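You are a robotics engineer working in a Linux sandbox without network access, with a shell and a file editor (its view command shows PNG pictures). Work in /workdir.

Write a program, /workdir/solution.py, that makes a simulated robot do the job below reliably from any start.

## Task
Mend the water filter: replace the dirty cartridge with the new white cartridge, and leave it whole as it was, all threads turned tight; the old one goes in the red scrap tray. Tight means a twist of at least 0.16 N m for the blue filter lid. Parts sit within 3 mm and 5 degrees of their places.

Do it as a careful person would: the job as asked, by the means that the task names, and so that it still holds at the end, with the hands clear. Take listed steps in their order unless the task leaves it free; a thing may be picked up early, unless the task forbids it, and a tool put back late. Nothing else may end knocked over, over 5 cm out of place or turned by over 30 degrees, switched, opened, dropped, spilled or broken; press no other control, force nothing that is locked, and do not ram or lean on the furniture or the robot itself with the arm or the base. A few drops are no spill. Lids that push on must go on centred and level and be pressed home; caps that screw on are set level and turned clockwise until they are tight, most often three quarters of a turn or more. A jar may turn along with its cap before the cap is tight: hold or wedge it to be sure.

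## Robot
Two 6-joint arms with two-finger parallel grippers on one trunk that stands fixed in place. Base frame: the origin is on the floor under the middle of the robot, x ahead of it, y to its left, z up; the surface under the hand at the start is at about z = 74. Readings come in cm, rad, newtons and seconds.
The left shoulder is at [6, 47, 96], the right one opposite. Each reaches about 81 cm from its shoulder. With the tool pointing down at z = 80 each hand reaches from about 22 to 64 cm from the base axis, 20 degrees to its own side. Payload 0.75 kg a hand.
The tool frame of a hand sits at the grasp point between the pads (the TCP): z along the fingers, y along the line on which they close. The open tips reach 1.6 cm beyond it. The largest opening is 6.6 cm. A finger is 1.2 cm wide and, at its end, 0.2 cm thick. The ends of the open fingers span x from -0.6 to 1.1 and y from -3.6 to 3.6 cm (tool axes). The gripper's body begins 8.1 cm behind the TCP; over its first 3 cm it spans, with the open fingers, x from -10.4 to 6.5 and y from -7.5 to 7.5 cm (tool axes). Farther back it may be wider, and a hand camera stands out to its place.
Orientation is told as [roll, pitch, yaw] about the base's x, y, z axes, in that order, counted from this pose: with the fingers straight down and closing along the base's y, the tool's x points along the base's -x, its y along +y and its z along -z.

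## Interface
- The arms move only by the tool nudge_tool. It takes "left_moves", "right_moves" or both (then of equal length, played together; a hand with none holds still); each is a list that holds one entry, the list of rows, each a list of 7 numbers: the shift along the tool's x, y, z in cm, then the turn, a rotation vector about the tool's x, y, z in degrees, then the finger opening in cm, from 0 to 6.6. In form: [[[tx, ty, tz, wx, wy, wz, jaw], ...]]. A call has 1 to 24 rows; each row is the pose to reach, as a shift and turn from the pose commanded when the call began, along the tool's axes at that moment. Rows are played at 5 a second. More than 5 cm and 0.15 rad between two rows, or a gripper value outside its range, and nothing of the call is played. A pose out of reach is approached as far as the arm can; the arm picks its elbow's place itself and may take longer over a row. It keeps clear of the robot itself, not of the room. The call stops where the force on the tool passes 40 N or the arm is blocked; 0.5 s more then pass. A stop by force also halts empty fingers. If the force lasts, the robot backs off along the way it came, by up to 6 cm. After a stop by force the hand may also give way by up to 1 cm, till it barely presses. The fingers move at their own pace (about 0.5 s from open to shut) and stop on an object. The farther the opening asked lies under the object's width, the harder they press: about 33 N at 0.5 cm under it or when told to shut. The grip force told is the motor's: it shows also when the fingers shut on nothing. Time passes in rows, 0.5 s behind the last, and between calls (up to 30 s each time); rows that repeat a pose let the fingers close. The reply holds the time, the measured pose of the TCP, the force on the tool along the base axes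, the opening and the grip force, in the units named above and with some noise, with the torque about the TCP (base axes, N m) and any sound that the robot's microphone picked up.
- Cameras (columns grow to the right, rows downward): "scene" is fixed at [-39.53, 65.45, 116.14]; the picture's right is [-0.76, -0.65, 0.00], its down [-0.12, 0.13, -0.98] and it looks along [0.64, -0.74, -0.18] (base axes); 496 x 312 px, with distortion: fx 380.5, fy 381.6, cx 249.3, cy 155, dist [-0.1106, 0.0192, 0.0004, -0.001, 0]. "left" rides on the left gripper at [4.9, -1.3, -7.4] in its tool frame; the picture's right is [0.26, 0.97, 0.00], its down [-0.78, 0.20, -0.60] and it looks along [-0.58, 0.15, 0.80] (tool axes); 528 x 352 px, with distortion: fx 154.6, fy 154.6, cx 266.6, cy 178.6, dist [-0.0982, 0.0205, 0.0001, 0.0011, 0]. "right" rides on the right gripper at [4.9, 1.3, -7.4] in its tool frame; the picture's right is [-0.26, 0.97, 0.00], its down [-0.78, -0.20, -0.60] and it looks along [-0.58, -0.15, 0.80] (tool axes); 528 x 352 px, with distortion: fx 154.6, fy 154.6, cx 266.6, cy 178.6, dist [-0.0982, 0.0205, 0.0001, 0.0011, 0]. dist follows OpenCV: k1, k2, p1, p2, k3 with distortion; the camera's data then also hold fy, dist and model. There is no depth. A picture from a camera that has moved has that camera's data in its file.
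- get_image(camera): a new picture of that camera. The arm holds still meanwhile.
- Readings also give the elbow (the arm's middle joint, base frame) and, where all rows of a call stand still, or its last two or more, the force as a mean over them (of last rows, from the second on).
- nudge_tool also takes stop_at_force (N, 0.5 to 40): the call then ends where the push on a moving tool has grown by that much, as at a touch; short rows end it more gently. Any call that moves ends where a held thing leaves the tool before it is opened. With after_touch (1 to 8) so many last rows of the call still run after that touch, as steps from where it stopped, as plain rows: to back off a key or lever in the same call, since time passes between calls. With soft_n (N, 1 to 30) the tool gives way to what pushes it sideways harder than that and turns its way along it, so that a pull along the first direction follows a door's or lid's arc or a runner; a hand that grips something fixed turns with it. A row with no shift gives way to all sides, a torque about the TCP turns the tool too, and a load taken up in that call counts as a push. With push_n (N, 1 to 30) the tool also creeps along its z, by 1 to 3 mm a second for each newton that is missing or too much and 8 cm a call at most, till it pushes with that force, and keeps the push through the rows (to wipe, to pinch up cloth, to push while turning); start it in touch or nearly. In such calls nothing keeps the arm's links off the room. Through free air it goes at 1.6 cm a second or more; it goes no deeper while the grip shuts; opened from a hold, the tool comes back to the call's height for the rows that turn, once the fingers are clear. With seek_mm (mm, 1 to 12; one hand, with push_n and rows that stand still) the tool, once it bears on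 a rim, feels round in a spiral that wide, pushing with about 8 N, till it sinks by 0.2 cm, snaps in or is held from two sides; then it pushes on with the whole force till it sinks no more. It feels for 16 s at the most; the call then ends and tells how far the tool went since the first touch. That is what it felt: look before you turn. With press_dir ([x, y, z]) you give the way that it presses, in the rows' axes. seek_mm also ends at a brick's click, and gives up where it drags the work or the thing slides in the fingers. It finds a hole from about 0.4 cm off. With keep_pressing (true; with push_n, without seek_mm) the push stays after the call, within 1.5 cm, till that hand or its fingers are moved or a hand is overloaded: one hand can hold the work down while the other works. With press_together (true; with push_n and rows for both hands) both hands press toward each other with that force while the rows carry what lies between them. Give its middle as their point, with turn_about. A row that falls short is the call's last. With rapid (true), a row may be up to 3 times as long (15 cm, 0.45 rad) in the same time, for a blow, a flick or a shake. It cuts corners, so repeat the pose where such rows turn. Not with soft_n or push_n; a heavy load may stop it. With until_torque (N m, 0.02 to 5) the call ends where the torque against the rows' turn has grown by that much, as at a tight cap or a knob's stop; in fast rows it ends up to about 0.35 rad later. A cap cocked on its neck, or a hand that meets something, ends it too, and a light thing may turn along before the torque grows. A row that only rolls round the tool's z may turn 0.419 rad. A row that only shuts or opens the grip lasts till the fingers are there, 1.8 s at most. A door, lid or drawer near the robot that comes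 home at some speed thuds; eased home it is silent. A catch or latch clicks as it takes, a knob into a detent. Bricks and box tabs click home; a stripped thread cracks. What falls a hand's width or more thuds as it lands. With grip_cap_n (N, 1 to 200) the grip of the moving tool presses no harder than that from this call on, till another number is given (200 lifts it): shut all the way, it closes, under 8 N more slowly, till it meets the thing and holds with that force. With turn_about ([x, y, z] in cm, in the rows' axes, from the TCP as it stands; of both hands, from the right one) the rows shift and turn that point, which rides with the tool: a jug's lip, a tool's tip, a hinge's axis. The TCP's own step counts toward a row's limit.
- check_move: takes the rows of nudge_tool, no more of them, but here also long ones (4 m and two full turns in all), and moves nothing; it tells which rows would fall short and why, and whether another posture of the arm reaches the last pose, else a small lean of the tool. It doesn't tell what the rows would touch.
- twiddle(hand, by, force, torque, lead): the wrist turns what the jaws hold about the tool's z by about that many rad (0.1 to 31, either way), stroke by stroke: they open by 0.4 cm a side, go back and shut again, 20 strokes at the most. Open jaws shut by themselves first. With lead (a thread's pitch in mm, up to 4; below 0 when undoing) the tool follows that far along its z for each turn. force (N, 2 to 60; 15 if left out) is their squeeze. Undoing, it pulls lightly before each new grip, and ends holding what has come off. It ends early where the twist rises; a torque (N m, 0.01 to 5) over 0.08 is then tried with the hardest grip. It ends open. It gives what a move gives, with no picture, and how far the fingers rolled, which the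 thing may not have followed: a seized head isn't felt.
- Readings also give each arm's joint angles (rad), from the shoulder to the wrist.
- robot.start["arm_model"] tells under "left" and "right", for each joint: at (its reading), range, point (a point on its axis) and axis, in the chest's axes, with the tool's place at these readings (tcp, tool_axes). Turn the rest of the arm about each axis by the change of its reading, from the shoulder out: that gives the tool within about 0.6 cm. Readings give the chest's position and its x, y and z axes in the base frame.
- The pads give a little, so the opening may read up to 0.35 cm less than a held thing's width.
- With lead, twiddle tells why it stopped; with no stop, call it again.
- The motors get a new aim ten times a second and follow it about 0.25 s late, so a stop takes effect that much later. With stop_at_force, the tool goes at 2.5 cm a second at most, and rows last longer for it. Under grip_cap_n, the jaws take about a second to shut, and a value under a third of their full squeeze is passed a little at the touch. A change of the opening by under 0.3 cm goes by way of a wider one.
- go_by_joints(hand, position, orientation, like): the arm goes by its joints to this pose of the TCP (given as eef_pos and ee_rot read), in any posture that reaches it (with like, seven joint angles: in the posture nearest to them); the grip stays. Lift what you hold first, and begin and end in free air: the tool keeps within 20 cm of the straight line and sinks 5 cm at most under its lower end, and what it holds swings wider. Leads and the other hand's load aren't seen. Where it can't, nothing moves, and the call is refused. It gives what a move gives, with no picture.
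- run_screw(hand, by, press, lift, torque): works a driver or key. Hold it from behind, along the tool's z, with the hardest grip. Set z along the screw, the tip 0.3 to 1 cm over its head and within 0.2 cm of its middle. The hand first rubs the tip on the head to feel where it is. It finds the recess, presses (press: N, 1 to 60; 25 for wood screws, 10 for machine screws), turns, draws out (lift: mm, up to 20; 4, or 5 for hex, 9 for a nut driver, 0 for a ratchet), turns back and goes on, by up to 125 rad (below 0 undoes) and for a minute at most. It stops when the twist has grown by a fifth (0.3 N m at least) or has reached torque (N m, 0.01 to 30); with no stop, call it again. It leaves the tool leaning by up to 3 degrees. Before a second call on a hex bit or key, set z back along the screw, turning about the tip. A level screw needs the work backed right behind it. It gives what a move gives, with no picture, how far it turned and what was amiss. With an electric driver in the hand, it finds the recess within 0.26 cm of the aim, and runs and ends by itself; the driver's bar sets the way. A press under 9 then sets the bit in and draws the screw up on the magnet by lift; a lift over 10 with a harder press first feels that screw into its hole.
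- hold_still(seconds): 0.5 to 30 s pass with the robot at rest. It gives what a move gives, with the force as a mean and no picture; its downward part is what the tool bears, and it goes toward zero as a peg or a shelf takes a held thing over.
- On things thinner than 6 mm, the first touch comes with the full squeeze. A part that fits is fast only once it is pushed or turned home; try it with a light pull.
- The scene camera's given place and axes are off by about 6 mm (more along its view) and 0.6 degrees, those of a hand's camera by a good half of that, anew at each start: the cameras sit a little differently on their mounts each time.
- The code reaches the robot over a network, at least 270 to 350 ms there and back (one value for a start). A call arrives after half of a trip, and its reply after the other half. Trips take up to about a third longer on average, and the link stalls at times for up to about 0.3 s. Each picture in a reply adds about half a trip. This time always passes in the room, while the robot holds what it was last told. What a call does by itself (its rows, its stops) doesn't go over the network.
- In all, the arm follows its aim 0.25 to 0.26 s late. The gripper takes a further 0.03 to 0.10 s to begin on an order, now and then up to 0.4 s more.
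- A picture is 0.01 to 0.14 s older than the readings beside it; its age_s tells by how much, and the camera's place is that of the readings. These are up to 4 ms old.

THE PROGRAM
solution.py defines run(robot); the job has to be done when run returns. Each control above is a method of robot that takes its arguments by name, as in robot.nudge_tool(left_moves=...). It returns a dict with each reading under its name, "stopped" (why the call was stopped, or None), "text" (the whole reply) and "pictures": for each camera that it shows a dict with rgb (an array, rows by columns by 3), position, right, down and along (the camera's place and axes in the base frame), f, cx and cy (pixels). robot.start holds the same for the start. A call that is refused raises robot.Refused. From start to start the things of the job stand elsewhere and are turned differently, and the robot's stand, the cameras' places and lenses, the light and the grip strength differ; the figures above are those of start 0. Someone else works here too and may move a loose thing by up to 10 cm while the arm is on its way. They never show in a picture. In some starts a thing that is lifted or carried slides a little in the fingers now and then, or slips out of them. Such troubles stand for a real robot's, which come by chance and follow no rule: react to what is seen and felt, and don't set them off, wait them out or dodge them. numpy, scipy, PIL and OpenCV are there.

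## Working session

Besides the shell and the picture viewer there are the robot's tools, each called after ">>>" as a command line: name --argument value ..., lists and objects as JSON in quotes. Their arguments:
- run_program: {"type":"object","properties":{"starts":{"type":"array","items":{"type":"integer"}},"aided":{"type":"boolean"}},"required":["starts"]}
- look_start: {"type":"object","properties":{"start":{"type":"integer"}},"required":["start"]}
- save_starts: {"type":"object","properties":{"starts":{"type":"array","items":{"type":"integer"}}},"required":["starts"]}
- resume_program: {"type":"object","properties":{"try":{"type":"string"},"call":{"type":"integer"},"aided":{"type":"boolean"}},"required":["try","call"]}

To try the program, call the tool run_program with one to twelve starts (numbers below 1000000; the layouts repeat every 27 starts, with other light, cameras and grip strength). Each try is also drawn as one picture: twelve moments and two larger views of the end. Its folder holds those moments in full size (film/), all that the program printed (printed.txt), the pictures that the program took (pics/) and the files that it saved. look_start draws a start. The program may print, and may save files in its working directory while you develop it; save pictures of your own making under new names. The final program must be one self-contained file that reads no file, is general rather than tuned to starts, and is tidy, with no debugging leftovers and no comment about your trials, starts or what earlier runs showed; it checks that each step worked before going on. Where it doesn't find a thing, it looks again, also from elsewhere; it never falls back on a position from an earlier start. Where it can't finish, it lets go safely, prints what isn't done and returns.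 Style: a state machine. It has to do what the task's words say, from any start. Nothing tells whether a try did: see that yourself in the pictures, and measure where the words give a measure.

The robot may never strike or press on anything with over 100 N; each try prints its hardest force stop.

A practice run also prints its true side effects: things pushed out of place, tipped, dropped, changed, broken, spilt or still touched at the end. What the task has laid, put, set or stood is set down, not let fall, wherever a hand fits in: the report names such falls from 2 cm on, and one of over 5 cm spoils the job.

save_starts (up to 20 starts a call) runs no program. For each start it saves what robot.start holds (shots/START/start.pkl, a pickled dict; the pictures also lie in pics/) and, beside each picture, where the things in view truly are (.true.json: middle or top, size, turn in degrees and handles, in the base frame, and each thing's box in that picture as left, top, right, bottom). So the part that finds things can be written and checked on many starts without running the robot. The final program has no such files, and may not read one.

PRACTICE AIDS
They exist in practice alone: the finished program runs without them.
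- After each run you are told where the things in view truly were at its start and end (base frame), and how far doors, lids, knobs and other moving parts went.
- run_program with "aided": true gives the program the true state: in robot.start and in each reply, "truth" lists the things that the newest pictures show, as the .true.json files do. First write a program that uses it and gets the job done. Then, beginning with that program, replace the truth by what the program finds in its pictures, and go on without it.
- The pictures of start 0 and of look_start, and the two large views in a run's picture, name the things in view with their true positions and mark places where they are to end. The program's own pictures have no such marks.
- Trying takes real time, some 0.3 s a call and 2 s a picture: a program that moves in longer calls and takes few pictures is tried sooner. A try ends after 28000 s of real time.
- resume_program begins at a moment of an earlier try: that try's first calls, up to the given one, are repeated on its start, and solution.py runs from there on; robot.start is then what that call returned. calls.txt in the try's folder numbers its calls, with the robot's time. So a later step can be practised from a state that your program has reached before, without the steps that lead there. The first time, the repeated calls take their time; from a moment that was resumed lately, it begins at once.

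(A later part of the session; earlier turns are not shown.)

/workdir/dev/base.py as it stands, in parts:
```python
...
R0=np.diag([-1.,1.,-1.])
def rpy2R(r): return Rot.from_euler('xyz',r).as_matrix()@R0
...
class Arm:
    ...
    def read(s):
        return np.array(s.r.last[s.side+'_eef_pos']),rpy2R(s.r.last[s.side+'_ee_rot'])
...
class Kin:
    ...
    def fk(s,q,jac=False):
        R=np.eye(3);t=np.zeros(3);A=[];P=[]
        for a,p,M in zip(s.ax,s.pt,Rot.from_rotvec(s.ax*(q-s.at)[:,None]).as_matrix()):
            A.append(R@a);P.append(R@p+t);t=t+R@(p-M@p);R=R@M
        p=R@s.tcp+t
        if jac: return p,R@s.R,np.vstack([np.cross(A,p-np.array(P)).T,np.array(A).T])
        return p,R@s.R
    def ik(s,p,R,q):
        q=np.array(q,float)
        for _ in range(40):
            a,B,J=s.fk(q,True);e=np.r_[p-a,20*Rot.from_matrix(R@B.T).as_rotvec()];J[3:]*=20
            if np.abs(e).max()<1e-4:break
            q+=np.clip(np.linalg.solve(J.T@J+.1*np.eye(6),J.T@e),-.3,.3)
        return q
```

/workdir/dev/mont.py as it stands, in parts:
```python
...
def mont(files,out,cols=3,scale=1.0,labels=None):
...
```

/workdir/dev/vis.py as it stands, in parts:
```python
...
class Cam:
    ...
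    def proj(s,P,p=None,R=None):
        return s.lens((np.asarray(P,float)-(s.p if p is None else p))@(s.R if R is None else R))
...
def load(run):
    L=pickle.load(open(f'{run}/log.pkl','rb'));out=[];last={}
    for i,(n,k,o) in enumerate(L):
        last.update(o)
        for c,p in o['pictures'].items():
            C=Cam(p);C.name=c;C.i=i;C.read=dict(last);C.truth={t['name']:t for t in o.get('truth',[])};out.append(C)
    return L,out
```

```bash
cd /workdir; cat > dev/lag.py <<'E'
import sys;sys.path.insert(0,'dev')
from vis import *;from base import *
np.set_printoptions(precision=2,suppress=True,linewidth=200)
for run in sys.argv[1:]:
    L,C=load(run);K={s:Kin(L[0][2],s) for s in('left','right')}
    prev={s:K[s].at for s in K}
    for i,(n,k,o) in enumerate(L):
        if 'cmd' not in o: continue
        s,p,R=o['cmd'];q=np.array(o[s+'_joint angles'])[K[s].idx];qc=K[s].ik(p,R,q)
        a,B=K[s].fk(q)
        print(i,s[0],'%.0f'%o['clock'],'q',np.degrees(q).round(0),'dq',np.degrees(q-prev[s]).round(1),'lag',np.degrees(qc-q),'fk %.2f'%np.linalg.norm(a-o[s+'_eef_pos']),'SHORT' if 'reach' in o['text'] else '')
        prev[s]=q
E
python3 dev/lag.py runs/004_start11
```

```text
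1 l 2 q [50. 19. 74. -6. 73. 22.] dq [-11.4  -7.3  27.9  -6.1 -35.8 -39.2] lag [-0.04 -1.13 -0.19 -0.34 -0.16  0.1 ] fk 0.04 
3 l 5 q [ 36.  16.  92.   9.  39. -15.] dq [-13.8  -3.   18.3  15.4 -33.5 -37.2] lag [ 0.02 -0.41 -0.36 -0.6  -0.18  0.28] fk 0.10 
5 l 7 q [ 46.   7. 115.  -1.  14.   1.] dq [  9.9  -8.9  22.7 -10.  -25.5  16.2] lag [-0.17 -1.4   0.44  0.71 -0.46 -1.15] fk 0.09 
7 l 11 q [44. -5. 96.  0. 89. 43.] dq [ -2.4 -11.3 -18.7   1.   75.5  42.1] lag [ 0.18 -0.58 -0.38 -0.25 -0.12  0.53] fk 0.08 
9 r 13 q [ 26.  -6. 101.   0.  69.  -2.] dq [  3.   -6.9  12.4   0.3 -22.3 -25.4] lag [ 0.03 -1.19  0.51  0.37 -0.25 -0.25] fk 0.05 
11 r 17 q [ 60.  11.  81. -10.  73.  33.] dq [ 34.   16.9 -20.  -10.2   4.9  35.4] lag [-0.11  0.39 -0.41  0.55 -0.1  -0.07] fk 0.04 
13 r 20 q [39. 21. 70.  0. 61. -2.] dq [-21.6   9.8 -11.5  10.  -12.1 -34.6] lag [-0.42  0.95 -1.21  0.87 -0.1  -0.63] fk 0.04 
15 r 23 q [29. 21. 72. -6. 79. 29.] dq [-9.5  0.1  1.8 -5.8 17.6 30.7] lag [-0.29 -1.3   0.15  0.09 -0.15  0.27] fk 0.06 
17 r 26 q [45. 32. 54. -0. 93. 45.] dq [ 16.4  11.1 -17.    5.3  14.5  16.3] lag [-0.15  0.39 -0.46  0.43  0.19 -0.09] fk 0.04 
19 r 30 q [ 45.  32.  56.  -0.  92. 131.] dq [ 0.   0.3  1.2  0.  -1.7 85.7] lag [-0.15 -0.05  0.51  0.43 -0.17  0.14] fk 0.07 
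21 r 35 q [45. 32. 56. -0. 92. 46.] dq [  0.    0.2   0.    0.    0.5 -85.4] lag [-0.15 -0.19  0.45  0.43 -0.6  -0.44] fk 0.09 
23 r 39 q [ 45.  32.  56.  -0.  92. -40.] dq [  0.    0.    0.2   0.   -0.4 -85.9] lag [-0.14 -0.18  0.21  0.37 -0.19 -0.42] fk 0.07 
25 r 42 q [45. 33. 56. -0. 92.  5.] dq [ 0.   0.1  0.   0.   0.2 45.1] lag [-0.15 -0.29  0.21  0.4  -0.41  0.26] fk 0.07 
27 r 45 q [46. 17. 86. -4. 51.  8.] dq [  0.9 -15.8  29.9  -3.8 -41.4   3. ] lag [ 0.09 -1.78  0.53  0.21 -0.29  0.2 ] fk 0.10 
29 r 47 q [46. 16. 81. -4. 58.  8.] dq [-0.1 -1.2 -5.3  0.1  6.9 -0.2] lag [ 0.2  -1.63 -0.39  0.5   0.01 -0.17] fk 0.06 
31 r 49 q [46. 16. 86. -4. 51.  8.] dq [ 0.1  0.   5.2 -0.2 -6.6  0.3] lag [ 0.09 -0.57  0.59  0.32 -0.58  0.08] fk 0.04 
33 r 51 q [41. 16. 86. -1. 50.  1.] dq [-5.4  0.   0.3  3.3 -0.7 -6.7] lag [-0.18 -0.38  0.03  0.51 -0.01 -0.43] fk 0.04 
35 r 53 q [47. 16. 86. -4. 50.  8.] dq [ 5.5  0.   0.2 -3.4  0.   7. ] lag [-0.03 -0.57  0.13  0.44  0.11 -0.2 ] fk 0.04 
37 r 56 q [52. 16. 86. -8. 51. 15.] dq [ 5.5 -0.1  0.  -3.4  0.8  7. ] lag [ 0.1   0.09 -0.76  0.44  0.14 -0.13] fk 0.02 
39 r 58 q [47. 16. 86. -5. 50.  9.] dq [-5.3  0.1  0.2  3.1 -0.6 -6.7] lag [-0.2  -0.57 -0.1   0.73 -0.12 -0.49] fk 0.09 
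41 r 61 q [39. 16. 78. -1. 87. 38.] dq [-8.  -0.1 -8.1  4.2 36.7 29.7] lag [-0.2  -0.66 -0.36  0.54  0.12  0.15] fk 0.10 
42 r 63 q [39. 16. 78. -0. 87. 38.] dq [ 0.   0.  -0.1  0.2  0.1  0.1] lag [-0.2  -0.66 -0.24  0.31  0.01  0.04] fk 0.02 
44 r 65 q [39. 16. 78. -0. 87. 39.] dq [-0.1  0.   0.   0.1  0.   0.1] lag [-0.14 -0.66 -0.24  0.2   0.01 -0.08] fk 0.10 
46 r 67 q [39. 16. 78. -0. 87. 39.] dq [ 0.   0.  -0.1 -0.2  0.2  0. ] lag [-0.14 -0.66 -0.13  0.43 -0.17 -0.08] fk 0.06 
48 r 69 q [39. 15. 78. -0. 87. 39.] dq [ 0.  -0.1 -0.1  0.2  0.   0. ] lag [-0.14 -0.55 -0.02  0.2  -0.17 -0.08] fk 0.09 
50 r 71 q [41. 17. 81.  3. 90. 41.] dq [2.8 1.6 3.1 2.7 2.4 2.6] lag [ 0.05  0.85 -0.11  0.5   0.43  0.34] fk 0.04 
51 r 72 q [41. 17. 81.  3. 90. 41.] dq [0.  0.  0.3 0.1 0.  0.1] lag [ 0.05  0.85 -0.45  0.45  0.43  0.23] fk 0.06 
52 r 73 q [41. 17. 81.  3. 90. 41.] dq [0. 0. 0. 0. 0. 0.] lag [ 0.05  0.85 -0.45  0.45  0.43  0.23] fk 0.04 
53 r 74 q [41. 17. 81.  2. 90. 41.] dq [ 0.   0.2  0.  -0.2  0.1  0.2] lag [-0.25  0.37 -0.75  0.32  0.01 -0.3 ] fk 0.06 
54 r 75 q [41. 17. 81.  2. 90. 41.] dq [-0.2  0.  -0.4 -0.3 -0.1 -0.1] lag [-0.32  0.07 -0.65  0.31 -0.17 -0.49] fk 0.05 
55 r 76 q [41. 17. 81.  2. 89. 41.] dq [-0.3  0.  -0.1 -0.3 -0.5 -0.3] lag [-0.33 -0.23 -0.84  0.35 -0.01 -0.5 ] fk 0.02 
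56 r 77 q [41. 17. 80.  1. 89. 41.] dq [-0.3  0.  -0.8 -0.3  0.  -0.3] lag [-0.35 -0.53 -0.34  0.34 -0.31 -0.46] fk 0.03 
57 r 78 q [40. 17. 80.  1. 89. 40.] dq [-0.4  0.   0.  -0.2 -0.7 -0.4] lag [-0.24 -0.83 -0.64  0.21  0.13 -0.36] fk 0.04 
58 r 79 q [40. 17. 80.  1. 89. 40.] dq [-0.3 -0.1 -0.5 -0.2 -0.1 -0.2] lag [-0.2  -1.01 -0.42  0.14 -0.11 -0.48] fk 0.06 
59 r 80 q [40. 17. 79.  1. 89. 40.] dq [-0.3  0.  -0.5 -0.1  0.  -0.3] lag [-0.21 -1.31 -0.26 -0.05 -0.41 -0.5 ] fk 0.03 
60 r 81 q [39. 17. 79.  0. 88. 40.] dq [-0.3 -0.3 -0.2 -0.6 -0.5 -0.2] lag [-0.33 -1.42 -0.43  0.12 -0.3  -0.67] fk 0.04 
61 r 82 q [39. 16. 78. -0. 87. 39.] dq [-0.4 -0.5 -0.4 -0.5 -0.6 -0.9] lag [-0.43 -1.41 -0.53  0.14 -0.17 -0.25] fk 0.02 
62 r 83 q [39. 16. 78. -0. 87. 39.] dq [-0.1  0.  -0.1  0.   0.  -0.1] lag [-0.31 -1.41 -0.42  0.14 -0.17 -0.19] fk 0.05 
63 r 84 q [39. 16. 78. -0. 87. 39.] dq [ 0.   0.  -0.1  0.   0.   0. ] lag [-0.31 -1.41 -0.36  0.14 -0.17 -0.19] fk 0.05 
64 r 86 q [39. 16. 78.  0. 87. 39.] dq [ 0.1 -0.1  0.   0.1  0.1  0.1] lag [-0.13 -1.05 -0.06  0.33  0.02  0.05] fk 0.03 
65 r 86 q [39. 16. 79.  0. 87. 39.] dq [0.3 0.  0.3 0.1 0.  0.6] lag [-0.11 -0.75 -0.05  0.51  0.32 -0.28] fk 0.03 
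66 r 88 q [39. 16. 79.  1. 88. 39.] dq [0.1 0.  0.2 0.5 0.2 0. ] lag [ 0.07 -0.45  0.08  0.35  0.39  0.02] fk 0.03 
67 r 88 q [40. 16. 79.  1. 88. 40.] dq [0.5 0.  0.2 0.  0.5 0.6] lag [-0.14 -0.15  0.15  0.65  0.23 -0.25] fk 0.04 
68 r 90 q [40. 16. 79.  1. 88. 40.] dq [0.1 0.  0.3 0.4 0.2 0.1] lag [ 0.1   0.15  0.17  0.55  0.3  -0.07] fk 0.10 
69 r 91 q [40. 16. 79.  1. 89. 40.] dq [0.3 0.  0.1 0.4 0.5 0.2] lag [0.06 0.45 0.35 0.45 0.09 0.  ] fk 0.05 
70 r 92 q [41. 17. 80.  2. 89. 41.] dq [0.4 0.6 0.3 0.4 0.4 0.4] lag [0.05 0.28 0.47 0.45 0.09 0.  ] fk 0.07 
71 r 93 q [41. 17. 80.  2. 89. 41.] dq [0. 0. 0. 0. 0. 0.] lag [0.05 0.28 0.47 0.45 0.09 0.  ] fk 0.03 
72 r 94 q [37. 15. 76. -2. 86. 37.] dq [-3.5 -2.  -3.7 -4.1 -3.7 -3.5] lag [-0.65 -1.92 -0.01  0.32 -0.39 -0.7 ] fk 0.04 
73 r 95 q [37. 15. 76. -2. 86. 37.] dq [-0.1 -0.1 -0.2 -0.1  0.  -0.1] lag [-0.54 -1.86  0.16  0.43 -0.39 -0.59] fk 0.03 
74 r 97 q [37. 15. 76. -2. 86. 37.] dq [0. 0. 0. 0. 0. 0.] lag [-0.54 -1.86  0.16  0.43 -0.39 -0.59] fk 0.08 
75 r 100 q [37. 15. 76. -2. 86. 37.] dq [ 0.  -0.1 -0.1  0.   0.   0. ] lag [-0.54 -1.75  0.28  0.43 -0.39 -0.59] fk 0.04 
76 r 106 q [37. 14. 76. -2. 86. 37.] dq [-0.1 -0.1 -0.2  0.   0.   0. ] lag [-0.42 -1.63  0.45  0.43 -0.39 -0.59] fk 0.05 
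77 r 116 q [37. 14. 76. -2. 85. 37.] dq [ 0.  -0.2  0.   0.  -0.1  0. ] lag [-0.42 -1.46  0.45  0.43 -0.27 -0.59] fk 0.11 
```

```bash
cd /workdir; cat > dev/reg.py <<'E'
from vis import *
TABLE=74.
RES=4;CELL=20
GX=np.arange(15,85,1/RES);GY=np.arange(-60,40,1/RES)
GRID=np.stack([*np.meshgrid(GX,GY,indexing='ij'),np.full((len(GX),len(GY)),TABLE)],-1)
CENT=GRID[CELL//2::CELL,CELL//2::CELL].reshape(-1,3)
def blur(a,s): return cv2.GaussianBlur(a,(0,0),s)
def prep(c):
    a=blur(c.rgb.astype(np.float32),1.2)+2
    r,g,b=a[...,0],a[...,1],a[...,2]
    wood=(r>70)&(r>1.35*b)&(g>1.12*b)&(r<2.1*g)&(r>1.05*g)
    wood=cv2.morphologyEx(wood.astype(np.uint8),cv2.MORPH_CLOSE,np.ones((3,3)))
    wood=cv2.erode(wood,np.ones((7,7)),borderValue=0)
    c.wood=wood.astype(np.float32);c.log=np.log(c.rgb.astype(np.float32)@np.float32([.3,.55,.15])+10)
def flat(c,s0=.8):
    uv=np.clip(c.proj(GRID),-1e4,1e4).astype(np.float32)
    m=(cv2.remap(c.wood,uv,None,cv2.INTER_LINEAR)>.99)
    d=GRID-c.p;m&=(d[...,0]**2+d[...,1]**2<(1.5*d[...,2])**2)
    m=m.astype(np.float32)
    a=cv2.remap(c.log,uv,None,cv2.INTER_LINEAR)*m
    return (blur(a,s0)/(blur(m,s0)+1e-4)-blur(a,3.5)/(blur(m,3.5)+1e-4))*m,m
def cells(a): return a.reshape(len(GX)//CELL,CELL,len(GY)//CELL,CELL).sum((1,3)).ravel()
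def flow(c,X):
    "how the table point that a pixel meets moves with the camera's shift and turn"
    d=X-c.p;P=np.zeros((len(X),2,3));P[:,0,0]=P[:,1,1]=1;P[:,:,2]=-d[:,:2]/d[:,2:]
    return np.concatenate([P,np.cross(d[:,None],P)],2)
def match(A,B):
    (a,ma),(b,mb)=A,B;m=cv2.erode(ma*mb,np.ones((3,3)))
    gx,gy=np.gradient((a+b)/2);gx*=m*RES;gy*=m*RES;a=a*m;b=b*m;e=b-a
    n=cells(m);aa,bb,ab=cells(a*a),cells(b*b),cells(a*b);ncc=ab/np.sqrt(aa*bb+1e-9)
    ok=(n>.3*CELL**2)&(ncc>.45)
    xy=cells(gx*gy);H=np.stack([cells(gx*gx),xy,xy,cells(gy*gy)],1).reshape(-1,2,2)[ok];g=np.stack([cells(gx*e),cells(gy*e)],1)[ok]
    var=(cells(e*e)/np.maximum(n,1))[ok]*12+1e-5
    d=np.linalg.solve(H,g[...,None])[...,0]
    W=np.linalg.inv(np.linalg.inv(H)*var[:,None,None]+np.eye(2)*.02**2)
    return CENT[ok],d,W,ncc[ok]
def nudge(c,x): c.p=c.p+x[:3];c.R=Rot.from_rotvec(x[3:]).as_matrix()@c.R
def off(c): return np.r_[c.p-c.p0,Rot.from_matrix(c.R@c.R0.T).as_rotvec()]
PRIOR=1/np.array([.6,.6,.6,.05,.05,.05])**2
def mosaic(F):
    m=sum(f[1] for f in F);return sum(f[0] for f in F)/np.maximum(m,1),(m>0).astype(np.float32)
def coarse(c,M,reach=7):
    a,m=flat(c);S=int(reach*RES);h=18;big=np.pad(M[0],S)
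    X=[];maps=[]
    for i in range(h,len(GX)-h,h):
        for j in range(h,len(GY)-h,h):
            w=np.s_[i-h:i+h,j-h:j+h]
            if m[w].mean()<.6 or M[1][w].mean()<.4: continue
            win=big[i-h:i+h+2*S,j-h:j+h+2*S]
            cc=cv2.matchTemplate(win,a[w],cv2.TM_CCORR);en=cv2.matchTemplate(win*win,m[w],cv2.TM_CCORR);e=(a[w]**2).sum()
            maps.append(cc/np.sqrt((np.maximum(en,0)+.1*e)*e));X.append(GRID[i,j])
    if len(X)<5: return 0
    maps=np.maximum(np.array(maps),0)**2;J=flow(c,np.array(X));n=len(X)
    pk=(np.stack(np.unravel_index(maps.reshape(n,-1).argmax(1),maps.shape[1:]),1)-S)/RES
    w=maps.max((1,2))**2;rng=np.random.default_rng(0)
    ii=rng.choice(n,(3000,4),p=w/w.sum());A=J[ii].reshape(-1,8,6)/.15;b=pk[ii].reshape(-1,8,1)/.15
    x=np.linalg.solve(A.transpose(0,2,1)@A+np.diag(PRIOR),A.transpose(0,2,1)@b)[...,0]
    def score(x):
        d=np.clip(np.rint(np.einsum('nij,kj->kni',J,x)*RES).astype(int)+S,0,2*S)
        return maps[np.arange(n),d[...,0],d[...,1]].mean(1)
    s=score(x);nudge(c,x[s.argmax()]);return s.max()
def weights(d,W):
    chi=np.einsum('ni,nij,nj->n',d,W,d);return W/(1+chi/max(6,3*np.median(chi)))[:,None,None]
def refine(c,M,its=8):
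    for k in range(its):
        X,d,W,ncc=match(flat(c),M)
        if len(X)<6: return 0,0,None
        J=flow(c,X);x=np.zeros(6)
        for _ in range(4):
            w=weights(d+J@x,W);H=np.einsum('nia,nij,njb->ab',J,w,J)+np.diag(PRIOR)
            x=-np.linalg.solve(H,np.einsum('nia,nij,nj->a',J,w,d)+PRIOR*off(c))
        nudge(c,x*1.2)
        if np.abs(J@x).mean()<.004:break
    return len(X),ncc.mean(),np.sqrt(np.diag(np.linalg.inv(H)))
def bundle(C,its=5):
    for k in range(its):
        F=[flat(c) for c in C];n=len(C);P=[]
        for i in range(n):
            for j in range(i):
                X,d,W,_=match(F[i],F[j])
                if len(X)>5:P.append((np.r_[6*i:6*i+6,6*j:6*j+6],np.concatenate([flow(C[i],X),-flow(C[j],X)],2),d,W*2/n))
        x=np.zeros(6*n)
        for _ in range(4):
            H=np.diag(np.tile(PRIOR,n));g=np.concatenate([PRIOR*off(c) for c in C])
            for ix,J,d,W in P:
                JW=J.transpose(0,2,1)@weights(d+J@x[ix],W);H[np.ix_(ix,ix)]+=(JW@J).sum(0);g[ix]+=(JW@d[...,None]).sum(0)[:,0]
            x=-np.linalg.solve(H,g)
        for c,v in zip(C,x.reshape(n,6)):nudge(c,v)
    return mosaic([flat(c) for c in C])
def solve(C,keys):
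    for c in C:prep(c)
    K=[C[keys[0]]];M=mosaic([flat(K[0])])
    for k in keys[1:]:
        c=C[k];s=coarse(c,M);s=coarse(c,M,2);n,q,sd=refine(c,M)
        if n>15:K.append(c);M=bundle(K,2)
    M=bundle(K,4)
    for c in C:
        s=0
        if c not in K:
            c.p,c.R=c.p0,c.R0;coarse(c,M);s=coarse(c,M,2)
        c.fit=(s,*refine(c,M))
    return M
E
cat > dev/r1.py <<'E'
import sys,time;sys.path.insert(0,'dev')
from reg import *;from base import *
np.set_printoptions(precision=2,suppress=True,linewidth=200)
for run in sys.argv[1:]:
    L,C=load(run);K={s:Kin(L[0][2],s) for s in('left','right')}
    C=[c for c in C if c.name!='scene'];t=time.time()
    M=solve(C,[10,9,8,7,6,11,13,2,3]);print(time.time()-t)
    cv2.imwrite('view/a.png',cv2.resize(np.clip(128+M[0]*1000,0,255).astype(np.uint8),None,fx=3,fy=3))
    pickle.dump(C,open(run+'/cams.pkl','wb'))
    for c in C:
        s=c.name;q=np.array(c.read[s+'_joint angles'])[K[s].idx];p,R=K[s].fk(q)
        D=c.R@c.R0.T;pt=c.p+D@(p-c.p0);qt=K[s].ik(pt,D@R,q)
        f=c.fit
        print(c.i,s[0],'%.2f %d %.2f'%f[:3],'sd %.2f %.2f'%(f[3][:3].max(),np.degrees(f[3][3:].max())) if f[1] else '','dp',pt-p,'dR',np.degrees(off(c)[3:]),'dq',np.degrees(qt-q))
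E
python3 dev/r1.py runs/004_start11
```

```text
4.949794769287109
0 r 0.72 54 0.93 sd 0.08 0.11 dp [-0.08 -0.72 -0.05] dR [-3.88 -0.78  0.37] dq [ 1.14 -0.14  0.36 -3.85  0.65  0.74]
0 l 0.66 142 0.85 sd 0.03 0.03 dp [-0.4   0.05  0.95] dR [-1.16  0.2  -0.09] dq [ 0.09 -0.74 -0.69  0.77  0.51  0.25]
2 l 0.00 98 0.91 sd 0.02 0.02 dp [-0.16 -0.21  0.96] dR [-1.41  0.1  -0.  ] dq [-0.08 -0.66 -0.72  1.03  0.36 -0.16]
4 l 0.00 61 0.95 sd 0.03 0.04 dp [ 0.08 -0.1   0.91] dR [-1.52 -0.04  0.09] dq [-0.4  -0.65 -0.41  1.81  0.25 -0.98]
6 l 0.75 30 0.92 sd 0.06 0.09 dp [-0.12  0.01  0.88] dR [-1.74  0.22  0.04] dq [-0.4  -1.2   0.27  5.18 -0.13 -4.32]
8 l 0.65 98 0.85 sd 0.04 0.05 dp [0.09 0.24 1.04] dR [-1.09 -0.07  0.15] dq [-0.85 -0.74 -1.18  0.74  1.13 -0.7 ]
10 r 0.00 62 0.95 sd 0.02 0.03 dp [ 0.01 -0.43 -0.04] dR [-3.71 -1.    0.64] dq [ 1.42  0.15 -0.16 -4.1   0.83  1.18]
12 r 0.00 87 0.93 sd 0.02 0.02 dp [0.62 0.15 0.1 ] dR [-3.02 -2.94  0.27] dq [ 1.16  1.64 -2.14 -4.19  1.87  0.67]
14 r 0.00 76 0.93 sd 0.03 0.04 dp [ 0.3  -0.04 -0.07] dR [-3.51 -1.87  0.27] dq [ 1.16  0.98 -1.54 -4.35  1.36  0.96]
16 r 0.00 52 0.95 sd 0.06 0.11 dp [ 0.14 -0.73  0.06] dR [-3.98 -1.29  0.27] dq [ 0.84  0.08  0.04 -4.19  0.82  0.65]
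18 r 0.00 94 0.94 sd 0.02 0.02 dp [ 0.48 -0.49 -0.18] dR [-3.56 -2.02  0.14] dq [ 0.76  1.   -1.25 -3.94  1.42  0.32]
20 r 0.00 63 0.94 sd 0.02 0.03 dp [-0.16 -1.08 -0.18] dR [-3.8  -1.68  0.28] dq [ 0.8  -0.93  2.04 -3.85  0.47  0.4 ]
22 r 0.74 88 0.93 sd 0.02 0.02 dp [ 0.5  -0.51 -0.2 ] dR [-3.6  -2.03  0.23] dq [ 0.75  1.02 -1.25 -3.96  1.4   0.33]
24 r 0.00 90 0.94 sd 0.02 0.02 dp [ 0.    0.2  -0.28] dR [-3.19 -1.78  0.29] dq [ 1.51  1.37 -1.71 -3.48  1.45  1.06]
26 r 0.73 85 0.93 sd 0.02 0.03 dp [ 0.4  -0.07 -0.27] dR [-3.34 -1.96  0.22] dq [ 1.08  1.58 -2.08 -3.72  1.57  0.68]
28 r 0.63 56 0.92 sd 0.03 0.04 dp [ 0.35  0.22 -0.09] dR [-3.44 -2.23  0.92] dq [ 1.29  1.32 -1.86 -4.62  1.66  1.3 ]
30 r 0.70 73 0.93 sd 0.03 0.04 dp [ 0.39  0.14 -0.05] dR [-3.39 -2.27  0.56] dq [ 1.25  1.29 -1.84 -4.45  1.58  1.09]
32 r 0.70 57 0.93 sd 0.03 0.04 dp [ 0.33  0.2  -0.08] dR [-3.41 -2.29  0.83] dq [ 1.3   1.24 -1.72 -4.67  1.55  1.35]
34 r 0.71 56 0.93 sd 0.03 0.05 dp [ 0.24  0.17 -0.08] dR [-3.6  -1.95  0.87] dq [ 1.38  1.08 -1.62 -4.77  1.56  1.53]
36 r 0.69 57 0.92 sd 0.03 0.04 dp [ 0.36  0.21 -0.07] dR [-3.43 -2.25  0.85] dq [ 1.27  1.29 -1.83 -4.65  1.65  1.32]
38 r 0.69 60 0.92 sd 0.03 0.04 dp [ 0.45  0.27 -0.06] dR [-3.21 -2.58  0.81] dq [ 1.19  1.46 -1.97 -4.54  1.67  1.13]
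40 r 0.68 57 0.92 sd 0.03 0.04 dp [ 0.36  0.2  -0.07] dR [-3.41 -2.27  0.86] dq [ 1.27  1.28 -1.79 -4.63  1.62  1.3 ]
43 r 0.75 55 0.96 sd 0.05 0.08 dp [ 0.31 -0.61 -0.14] dR [-3.7 -1.6  0.6] dq [ 0.9   0.49 -0.34 -3.87  0.96  0.53]
45 r 0.75 62 0.96 sd 0.04 0.06 dp [ 0.25 -0.64 -0.14] dR [-3.69 -1.71  0.58] dq [ 0.94  0.3  -0.06 -3.94  0.78  0.6 ]
47 r 0.72 71 0.96 sd 0.03 0.05 dp [ 0.31 -0.67 -0.14] dR [-3.69 -1.64  0.57] dq [ 0.85  0.37 -0.16 -3.89  0.85  0.49]
49 r 0.72 66 0.94 sd 0.03 0.04 dp [ 0.29 -0.61 -0.13] dR [-3.7  -1.7   0.57] dq [ 0.95  0.4  -0.21 -3.94  0.85  0.59]
```

View /workdir/view/a.png

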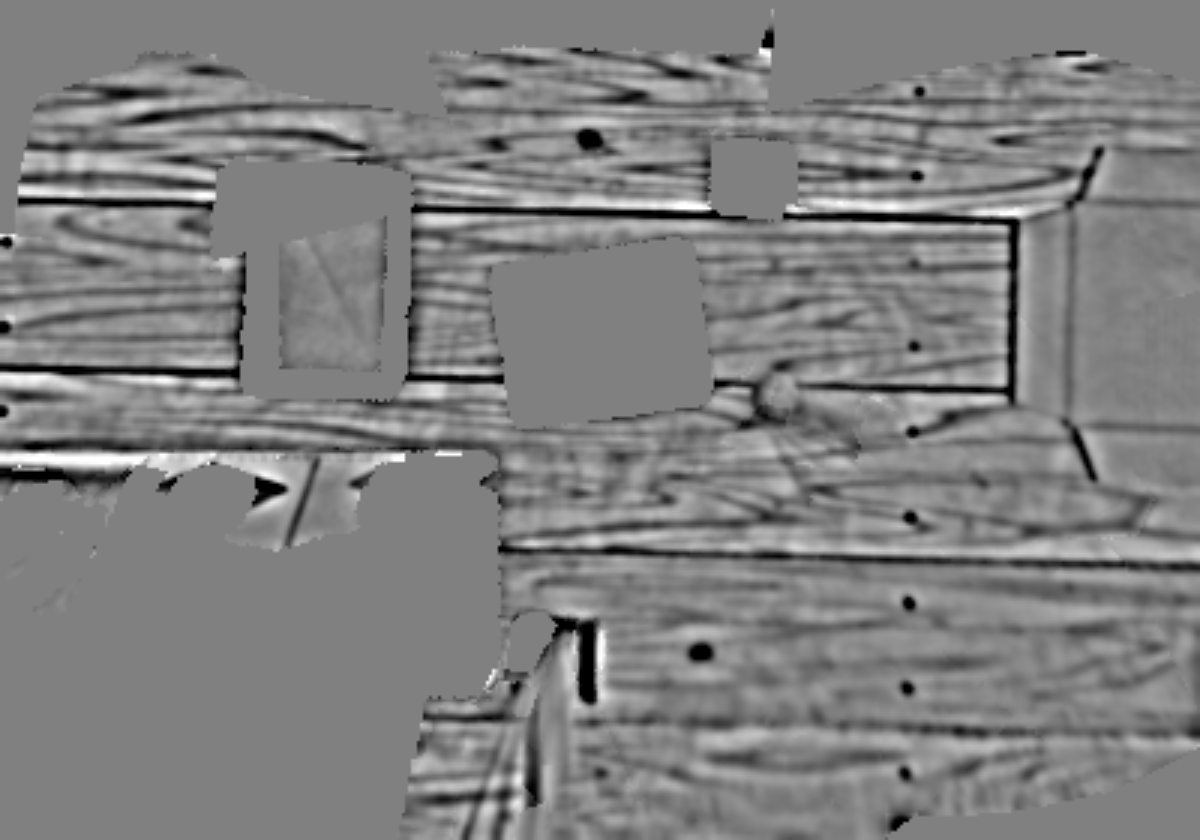

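```bash
cd /workdir; python3 dev/r1.py runs/004_start3 runs/004_start7 | awk 'NR%3==0' ; cat > dev/r2.py <<'E'
import sys,time;sys.path.insert(0,'dev')
from reg import *;from base import *
np.set_printoptions(precision=2,suppress=True,linewidth=200)
for run in sys.argv[1:]:
    L,_=load(run);K={s:Kin(L[0][2],s) for s in('left','right')}
    C=pickle.load(open(run+'/cams.pkl','rb'))
    for c in C:
        s=c.name;p=np.array(c.read[s+'_eef_pos']);R=rpy2R(c.read[s+'_ee_rot'])
        c.mp=R.T@(c.p0-p);c.mR=R.T@c.R0
    mount={s:(np.median([c.mp for c in C if c.name==s],0),Rot.from_matrix([c.mR for c in C if c.name==s]).mean().as_matrix()) for s in K}
    print(run,'mount',mount['right'][0],'sd',np.std([c.mp for c in C if c.name=='right'],0),'first',C[0].mp)
    for c in C:
        s=c.name;R=c.R0@mount[s][1].T;p=c.p0-R@mount[s][0]
        c.q=K[s].ik(p,R,np.array(c.read[s+'_joint angles'])[K[s].idx])
    def res(x,sag):
        out=[]
        G=Rot.from_rotvec([0,0,x[2]/57.3]).as_matrix();o=np.array([45,-15,74.])
        for c in C:
            s=c.name;y=x[4:20] if s=='right' else x[20:36]
            J=K[s].fk(c.q,True)[2];lev=-J[2]
            g=np.array([0,(lev[1]-40)/40,(lev[2]-30)/30,lev[3]/20,lev[4]/20,0])*np.r_[0,y[12:16],0]*sag
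            p,R=K[s].fk(c.q+np.radians(y[:6]+g))
            cp=p+R@(mount[s][0]+y[6:9]);cR=R@Rot.from_rotvec(y[9:12]/57.3).as_matrix()@mount[s][1]
            tp=o+G@(c.p-o)*(1+x[3]/100)+[x[0],x[1],0];tR=G@c.R
            out.append(np.r_[(cp-tp)/.05,Rot.from_matrix(cR@tR.T).as_rotvec()*57.3/.1])
        pr=np.r_[[2]*6,[.4]*3,[.4]*3,[1]*4]
        return np.r_[np.ravel(out),x/np.r_[3,3,3,3,pr,pr]]
    for sag in (0,1):
        r=least_squares(res,np.zeros(36),args=(sag,));e=r.fun[:-36].reshape(-1,6)*[.05,.05,.05,.1,.1,.1]
        print(' rms',np.sqrt((e**2).mean(0)),'max',abs(e).max(0),'gauge',r.x[:4]);print('   R',r.x[4:20]);print('   L',r.x[20:])
E
python3 dev/r2.py runs/004_start*
```

```text
0 l 0.59 114 0.85 sd 0.03 0.04 dp [-0.11 -0.48  0.01] dR [-1.83 -0.83 -2.97] dq [ 0.32 -1.63  3.    0.05 -3.38 -2.64]
6 l 0.73 32 0.94 sd 0.07 0.09 dp [-0.   -0.26  0.65] dR [ 0.4  -3.02 -1.97] dq [ 0.46 -0.61  0.39 -2.76 -1.6  -0.11]
12 r 0.00 109 0.93 sd 0.02 0.02 dp [-0.29  0.23 -0.11] dR [1.26 0.73 1.29] dq [-0.23 -0.49  0.9   1.62 -1.36 -1.46]
18 r 0.00 81 0.94 sd 0.02 0.02 dp [-0.15  0.34 -0.08] dR [1.6  0.43 0.95] dq [-0.22 -0.26  0.48  1.41 -1.12 -1.48]
24 r 0.00 71 0.93 sd 0.02 0.04 dp [-0.3  -0.02 -0.08] dR [1.55 1.32 0.95] dq [-0.77 -0.52  0.81  2.05 -0.54 -2.23]
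30 r 0.74 75 0.91 sd 0.03 0.04 dp [-0.22  0.18 -0.12] dR [1.3  0.38 1.13] dq [-0.49 -0.42  0.8   2.13 -1.32 -2.16]
36 r 0.71 60 0.91 sd 0.04 0.04 dp [-0.14  0.14 -0.09] dR [1.21 0.4  0.93] dq [-0.59 -0.29  0.63  2.28 -1.21 -2.38]
43 r 0.74 95 0.93 sd 0.03 0.05 dp [-0.04  0.33 -0.06] dR [1.77 0.29 1.11] dq [-0.35 -0.25  0.48  1.57 -1.09 -1.55]
49 r 0.72 97 0.92 sd 0.03 0.04 dp [-0.06  0.39 -0.03] dR [1.74 0.28 1.13] dq [-0.26 -0.21  0.36  1.54 -1.   -1.48]
0 l 0.56 79 0.85 sd 0.05 0.04 dp [ 0.05 -0.14  0.3 ] dR [1.66 0.44 1.9 ] dq [ 0.14  2.46 -4.75 -0.32  3.97  1.98]
6 l 0.62 34 0.89 sd 0.07 0.10 dp [-0.16  0.13 -0.41] dR [0.26 1.76 1.49] dq [ 0.19  0.3  -0.26 -1.74  1.36  3.65]
12 r 0.00 100 0.91 sd 0.02 0.02 dp [ 0.24 -0.4  -0.09] dR [-1.27  0.13 -1.41] dq [-0.15  0.48 -0.62 -0.78  1.49  1.09]
18 r 0.00 104 0.95 sd 0.02 0.02 dp [ 0.03 -0.06  0.09] dR [-1.47  0.54 -1.25] dq [ 0.22  1.91 -3.63 -0.79  3.08  1.31]
24 r 0.00 75 0.91 sd 0.02 0.04 dp [ 0.04 -0.4   0.12] dR [-0.92  0.41 -1.18] dq [-0.19  0.38 -0.89 -0.44  1.41  0.93]
30 r 0.72 84 0.93 sd 0.03 0.03 dp [-0.15 -0.29 -0.25] dR [-0.8   0.71 -1.25] dq [ 0.14  0.07  0.06 -0.87  0.92  1.62]
36 r 0.69 67 0.92 sd 0.03 0.04 dp [-0.15 -0.34 -0.23] dR [-0.75  0.69 -1.2 ] dq [ 0.08 -0.02  0.17 -0.89  0.85  1.62]
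43 r 0.69 81 0.91 sd 0.03 0.05 dp [0.13 0.03 0.05] dR [-1.48  0.5  -1.15] dq [ 0.28  1.19 -1.81 -0.78  1.95  1.48]
49 r 0.70 90 0.91 sd 0.03 0.03 dp [ 0.13 -0.02  0.04] dR [-1.47  0.52 -1.17] dq [ 0.23  1.13 -1.71 -0.77  1.92  1.44]
runs/004_start11 mount [ 4.9   1.29 -7.37] sd [0.02 0.02 0.02] first [ 4.9   1.3  -7.37]
 rms [0.03 0.05 0.04 0.06 0.08 0.04] max [0.07 0.14 0.1  0.15 0.24 0.09] gauge [ 0.4  -0.21  0.94 -0.87]
   R [ 0.68  0.28 -0.02 -3.62  0.99 -0.58 -0.57 -0.1   0.37  0.11 -0.4  -0.03 -0.    0.   -0.    0.  ]
   L [ 0.21  0.21 -0.92  0.67 -0.34  1.17  0.   -0.12 -0.26 -0.07  0.08 -0.04  0.    0.    0.    0.  ]
 rms [0.03 0.04 0.03 0.06 0.07 0.04] max [0.07 0.1  0.08 0.15 0.24 0.09] gauge [ 0.4  -0.22  0.91 -0.74]
   R [ 0.69  0.17 -0.01 -3.62  1.02 -0.55 -0.59 -0.09  0.36  0.12 -0.37 -0.03  0.24  0.17 -0.16 -0.2 ]
   L [ 0.24  0.05 -0.82  0.58 -0.24  1.2  -0.06 -0.11 -0.31  0.01  0.19 -0.04  0.39  0.55  0.01 -0.88]
runs/004_start3 mount [ 4.83  1.27 -7.34] sd [0.02 0.03 0.01] first [ 4.82  1.27 -7.36]
 rms [0.03 0.03 0.02 0.05 0.05 0.05] max [0.06 0.08 0.06 0.14 0.1  0.09] gauge [ 0.2  -0.21 -0.72 -0.21]
   R [-0.89  0.03 -0.08  1.42 -0.24 -1.33  0.16  0.21  0.2  -0.49 -0.43 -0.07  0.   -0.    0.   -0.  ]
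   L [ 0.21  0.14 -0.25 -0.04 -1.81 -3.35 -0.15  0.28  0.03  0.13  0.05  0.11  0.    0.    0.    0.  ]
 rms [0.03 0.02 0.02 0.03 0.04 0.04] max [0.06 0.07 0.05 0.1  0.09 0.09] gauge [ 0.2  -0.15 -0.65 -0.15]
   R [-0.83  0.09 -0.15  1.4  -0.21 -1.33  0.15  0.21  0.16 -0.5  -0.4  -0.07 -0.09  0.24 -0.03 -0.39]
   L [ 0.19 -0.02 -0.06 -0.07 -1.88 -3.3  -0.12  0.29  0.    0.13  0.1   0.11  0.21 -0.19 -0.   -0.04]
runs/004_start7 mount [ 4.83  1.25 -7.33] sd [0.03 0.03 0.02] first [ 4.81  1.26 -7.34]
 rms [0.03 0.03 0.03 0.04 0.05 0.04] max [0.07 0.06 0.06 0.11 0.12 0.09] gauge [-0.43 -0.23 -0.13  1.17]
   R [-0.15 -0.05  0.16 -0.32  1.16  1.14  0.25  0.24 -0.48  0.39 -0.25  0.03  0.    0.    0.    0.  ]
   L [-0.03  0.91 -1.47 -0.01  2.13  1.69  0.57 -0.3  -0.72 -0.24 -0.21 -0.05  0.    0.    0.    0.  ]
 rms [0.03 0.03 0.03 0.04 0.05 0.04] max [0.06 0.06 0.05 0.1  0.11 0.08] gauge [-0.44 -0.21 -0.11  1.17]
   R [-0.13 -0.03  0.16 -0.33  1.15  1.14  0.25  0.24 -0.49  0.38 -0.24  0.03 -0.03 -0.04 -0.19 -0.03]
   L [-0.03  0.84 -1.38 -0.06  2.11  1.72  0.58 -0.32 -0.74 -0.21 -0.14 -0.05  0.13  0.03 -0.41 -0.24]
```

```bash
cd /workdir; python3 - <<'E'
import sys;sys.path.insert(0,'dev')
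from vis import *;from mont import mont
ims=[]
for s in (3,7,11):
    L,C=load(f'runs/004_start{s}');D={c.i:c for c in C}
    for i in (20,36,45): ims.append(D[i].rgb[50:210,190:370,::-1])
mont(ims,'view/a.png',3,3.2)
E
```

```text
(no output)
```

View /workdir/view/a.png

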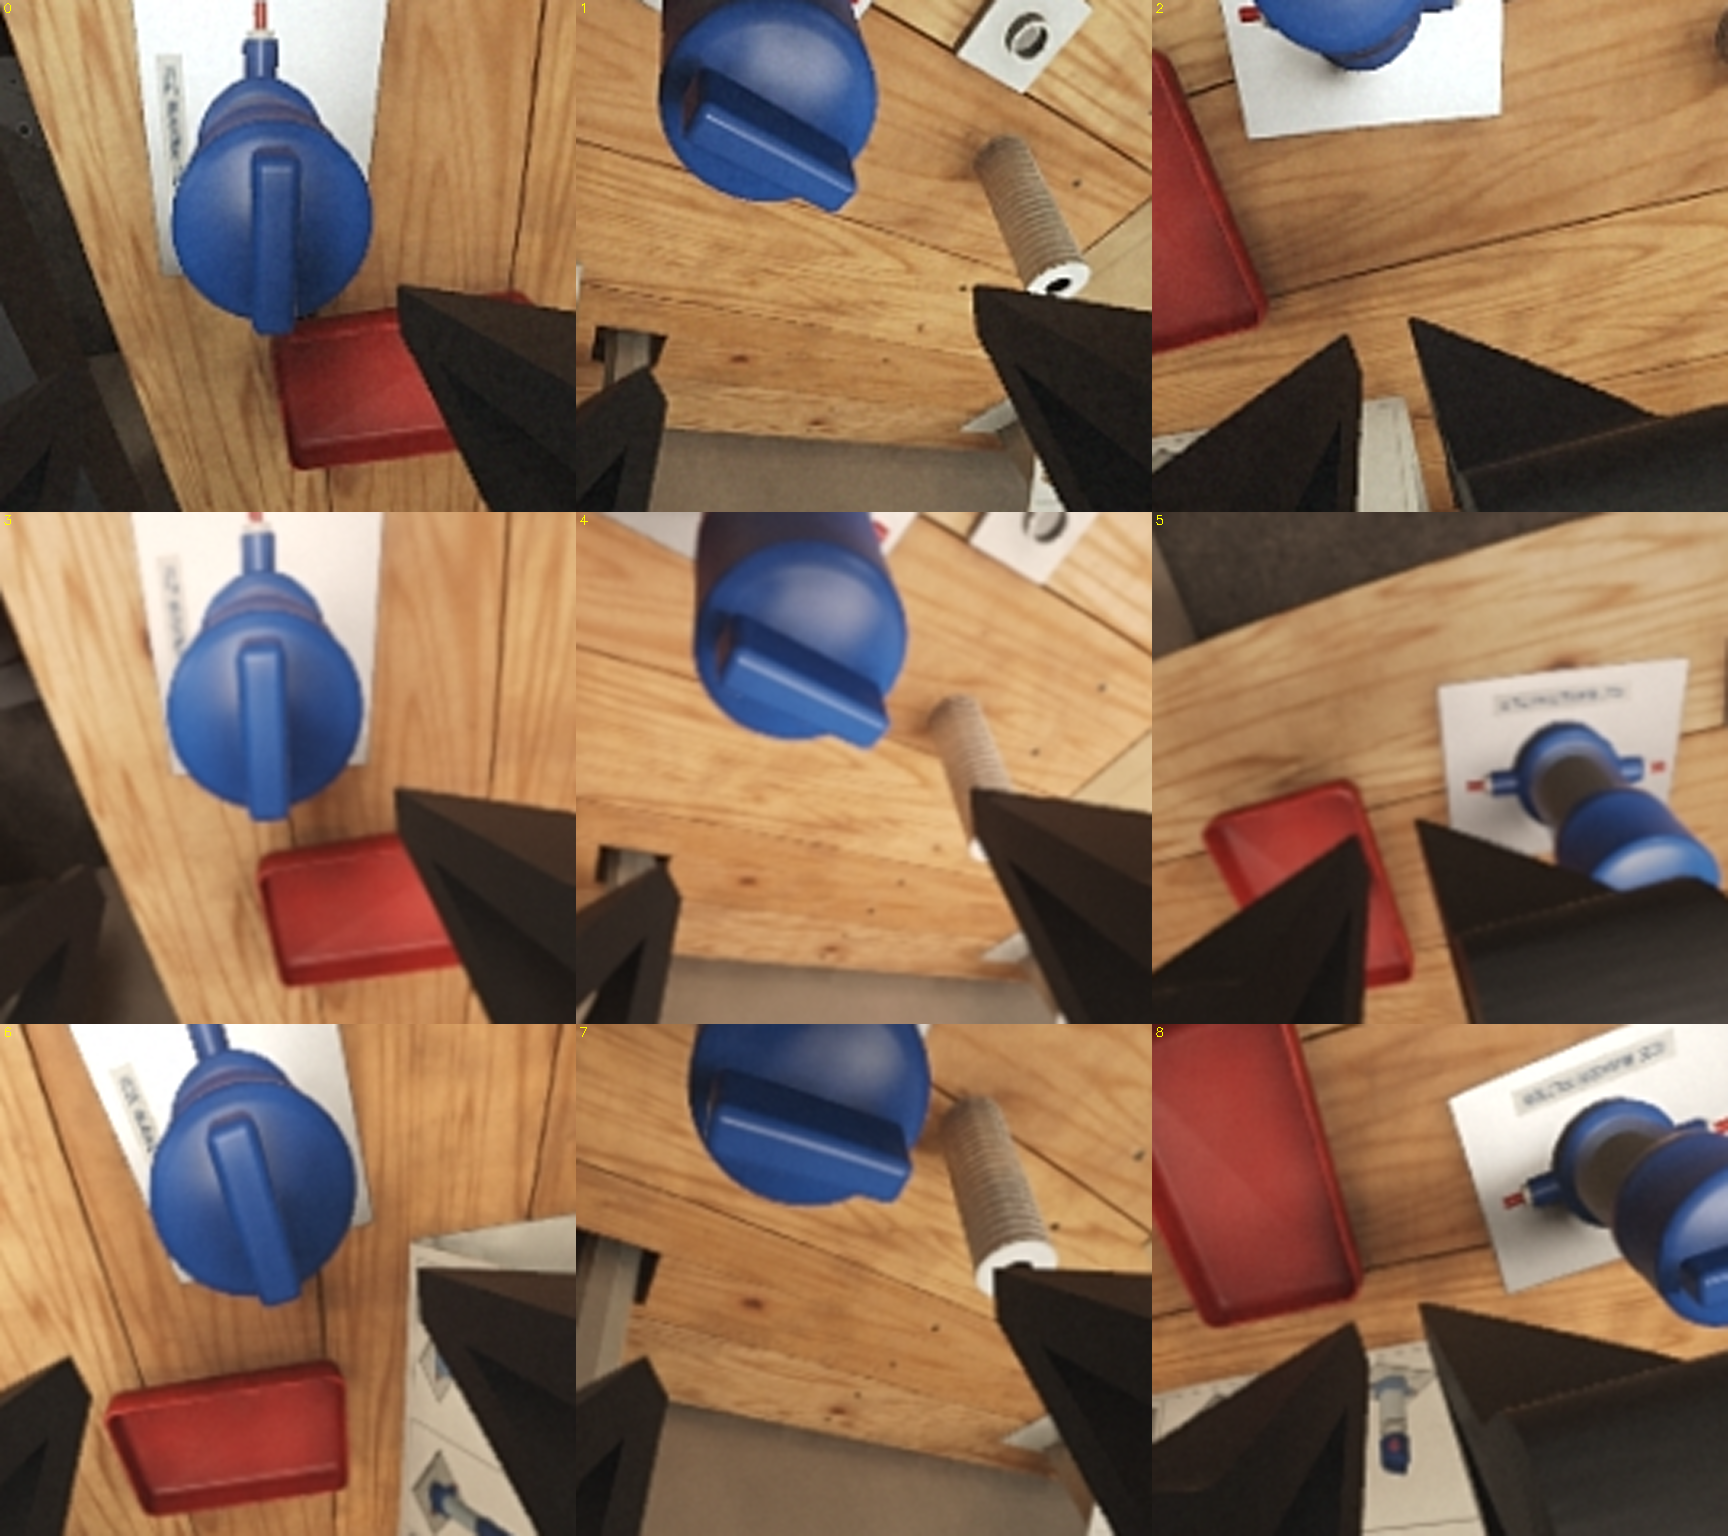

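```bash
cd /workdir; cat > dev/lag2.py <<'E'
import sys;sys.path.insert(0,'dev')
from vis import *;from base import *
np.set_printoptions(precision=2,suppress=True,linewidth=200)
im=np.full((700,1500,3),255,np.uint8)
for run,col in zip(sys.argv[1:],[(255,0,0),(0,150,0),(0,0,255)]):
    L,C=load(run);K=Kin(L[0][2],'right');prev=K.at;D=[]
    p0=np.array(L[0][2]['right_eef_pos']);Rs=rpy2R(L[0][2]['right_ee_rot'])
    for i,(n,k,o) in enumerate(L):
        if 'cmd' not in o or o['cmd'][0]!='right': continue
        s,p,R=o['cmd'];q=np.array(o[s+'_joint angles'])[K.idx]
        J=K.fk(q,True)[2];tau=J.T@np.r_[np.array(o[s+'_ft_force'])/100,o[s+'_ft_torque']]
        D.append((p,R,q,tau,q-prev));prev=q
    def lags(x):
        G=Rot.from_rotvec(x[3:6]/57.3).as_matrix()
        return np.degrees([K.ik(p0+x[:3]+G@(p-p0),G@R,q)-q for p,R,q,_,_ in D])
    T=np.array([d[3] for d in D])
    r=least_squares(lambda x:np.r_[(lags(x)-T*x[6:12]-x[12:]).ravel(),x[:6]*.3],np.zeros(18),diff_step=None,x_scale=1,jac=lambda x:np.stack([(np.r_[(lags(x+e)-T*(x+e)[6:12]-(x+e)[12:]).ravel(),(x+e)[:6]*.3]-np.r_[(lags(x)-T*x[6:12]-x[12:]).ravel(),x[:6]*.3])/.05 for e in np.eye(18)*.05],1),max_nfev=4)
    print(run,'start rot',np.degrees(L[0][2]['right_ee_rot']),'init',r.x[:6],'deg/Nm',r.x[6:12],'off',r.x[12:],'res',r.fun[:-6].reshape(-1,6).std(0))
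    G=lags(r.x);print('  lag sd',G.std(0),'tau sd',T.std(0))
    for j in range(6):
        cx,cy=250+500*(j%3),175+350*(j//3)
        cv2.line(im,(cx-240,cy),(cx+240,cy),0);cv2.line(im,(cx,cy-170),(cx,cy+170),0)
        for v in(-1,1):cv2.line(im,(cx-240,cy+80*v),(cx+240,cy+80*v),(200,200,200))
        for g,d in zip(G,D): cv2.circle(im,(int(cx+45*np.arcsinh(np.degrees(d[4][j])*3)),int(cy-80*g[j])),2,col,-1)
cv2.imwrite('view/a.png',im)
E
python3 dev/lag2.py runs/004_start*
```

```text
runs/004_start11 start rot [-0.06  0.57  0.11] init [-0.02 -0.03  0.66 -0.03  0.08 -0.  ] deg/Nm [-0.24 -0.45 -0.19 -0.5  -0.03 -4.49] off [-0.18 -0.48 -1.13  0.44  1.2  -0.26] res [0.19 0.66 0.31 0.16 0.24 0.27]
  lag sd [0.2  0.78 0.42 0.18 0.24 0.3 ] tau sd [0.29 0.91 1.48 0.15 0.9  0.03]
runs/004_start3 start rot [-0.11  0.52  0.  ] init [-0.32 -0.14  0.83  0.11 -0.68 -0.01] deg/Nm [-0.16 -0.45 -0.18 -0.68 -0.05 -3.73] off [ 0.06 -1.32 -0.61  0.25  0.75  0.08] res [0.17 0.73 0.27 0.18 0.27 0.27]
  lag sd [0.18 0.85 0.42 0.21 0.27 0.28] tau sd [0.32 0.95 1.81 0.15 1.05 0.03]
runs/004_start7 start rot [-0.29  0.29  0.11] init [ 0.13 -0.17  0.34 -0.36 -0.18  0.14] deg/Nm [-0.11 -0.49 -0.12 -0.71  0.01 -1.99] off [-0.1  -0.44 -0.71 -0.54  0.61 -0.22] res [0.13 0.71 0.22 0.19 0.28 0.21]
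  lag sd [0.13 0.83 0.29 0.2  0.28 0.22] tau sd [0.24 0.87 1.52 0.11 1.03 0.03]
```

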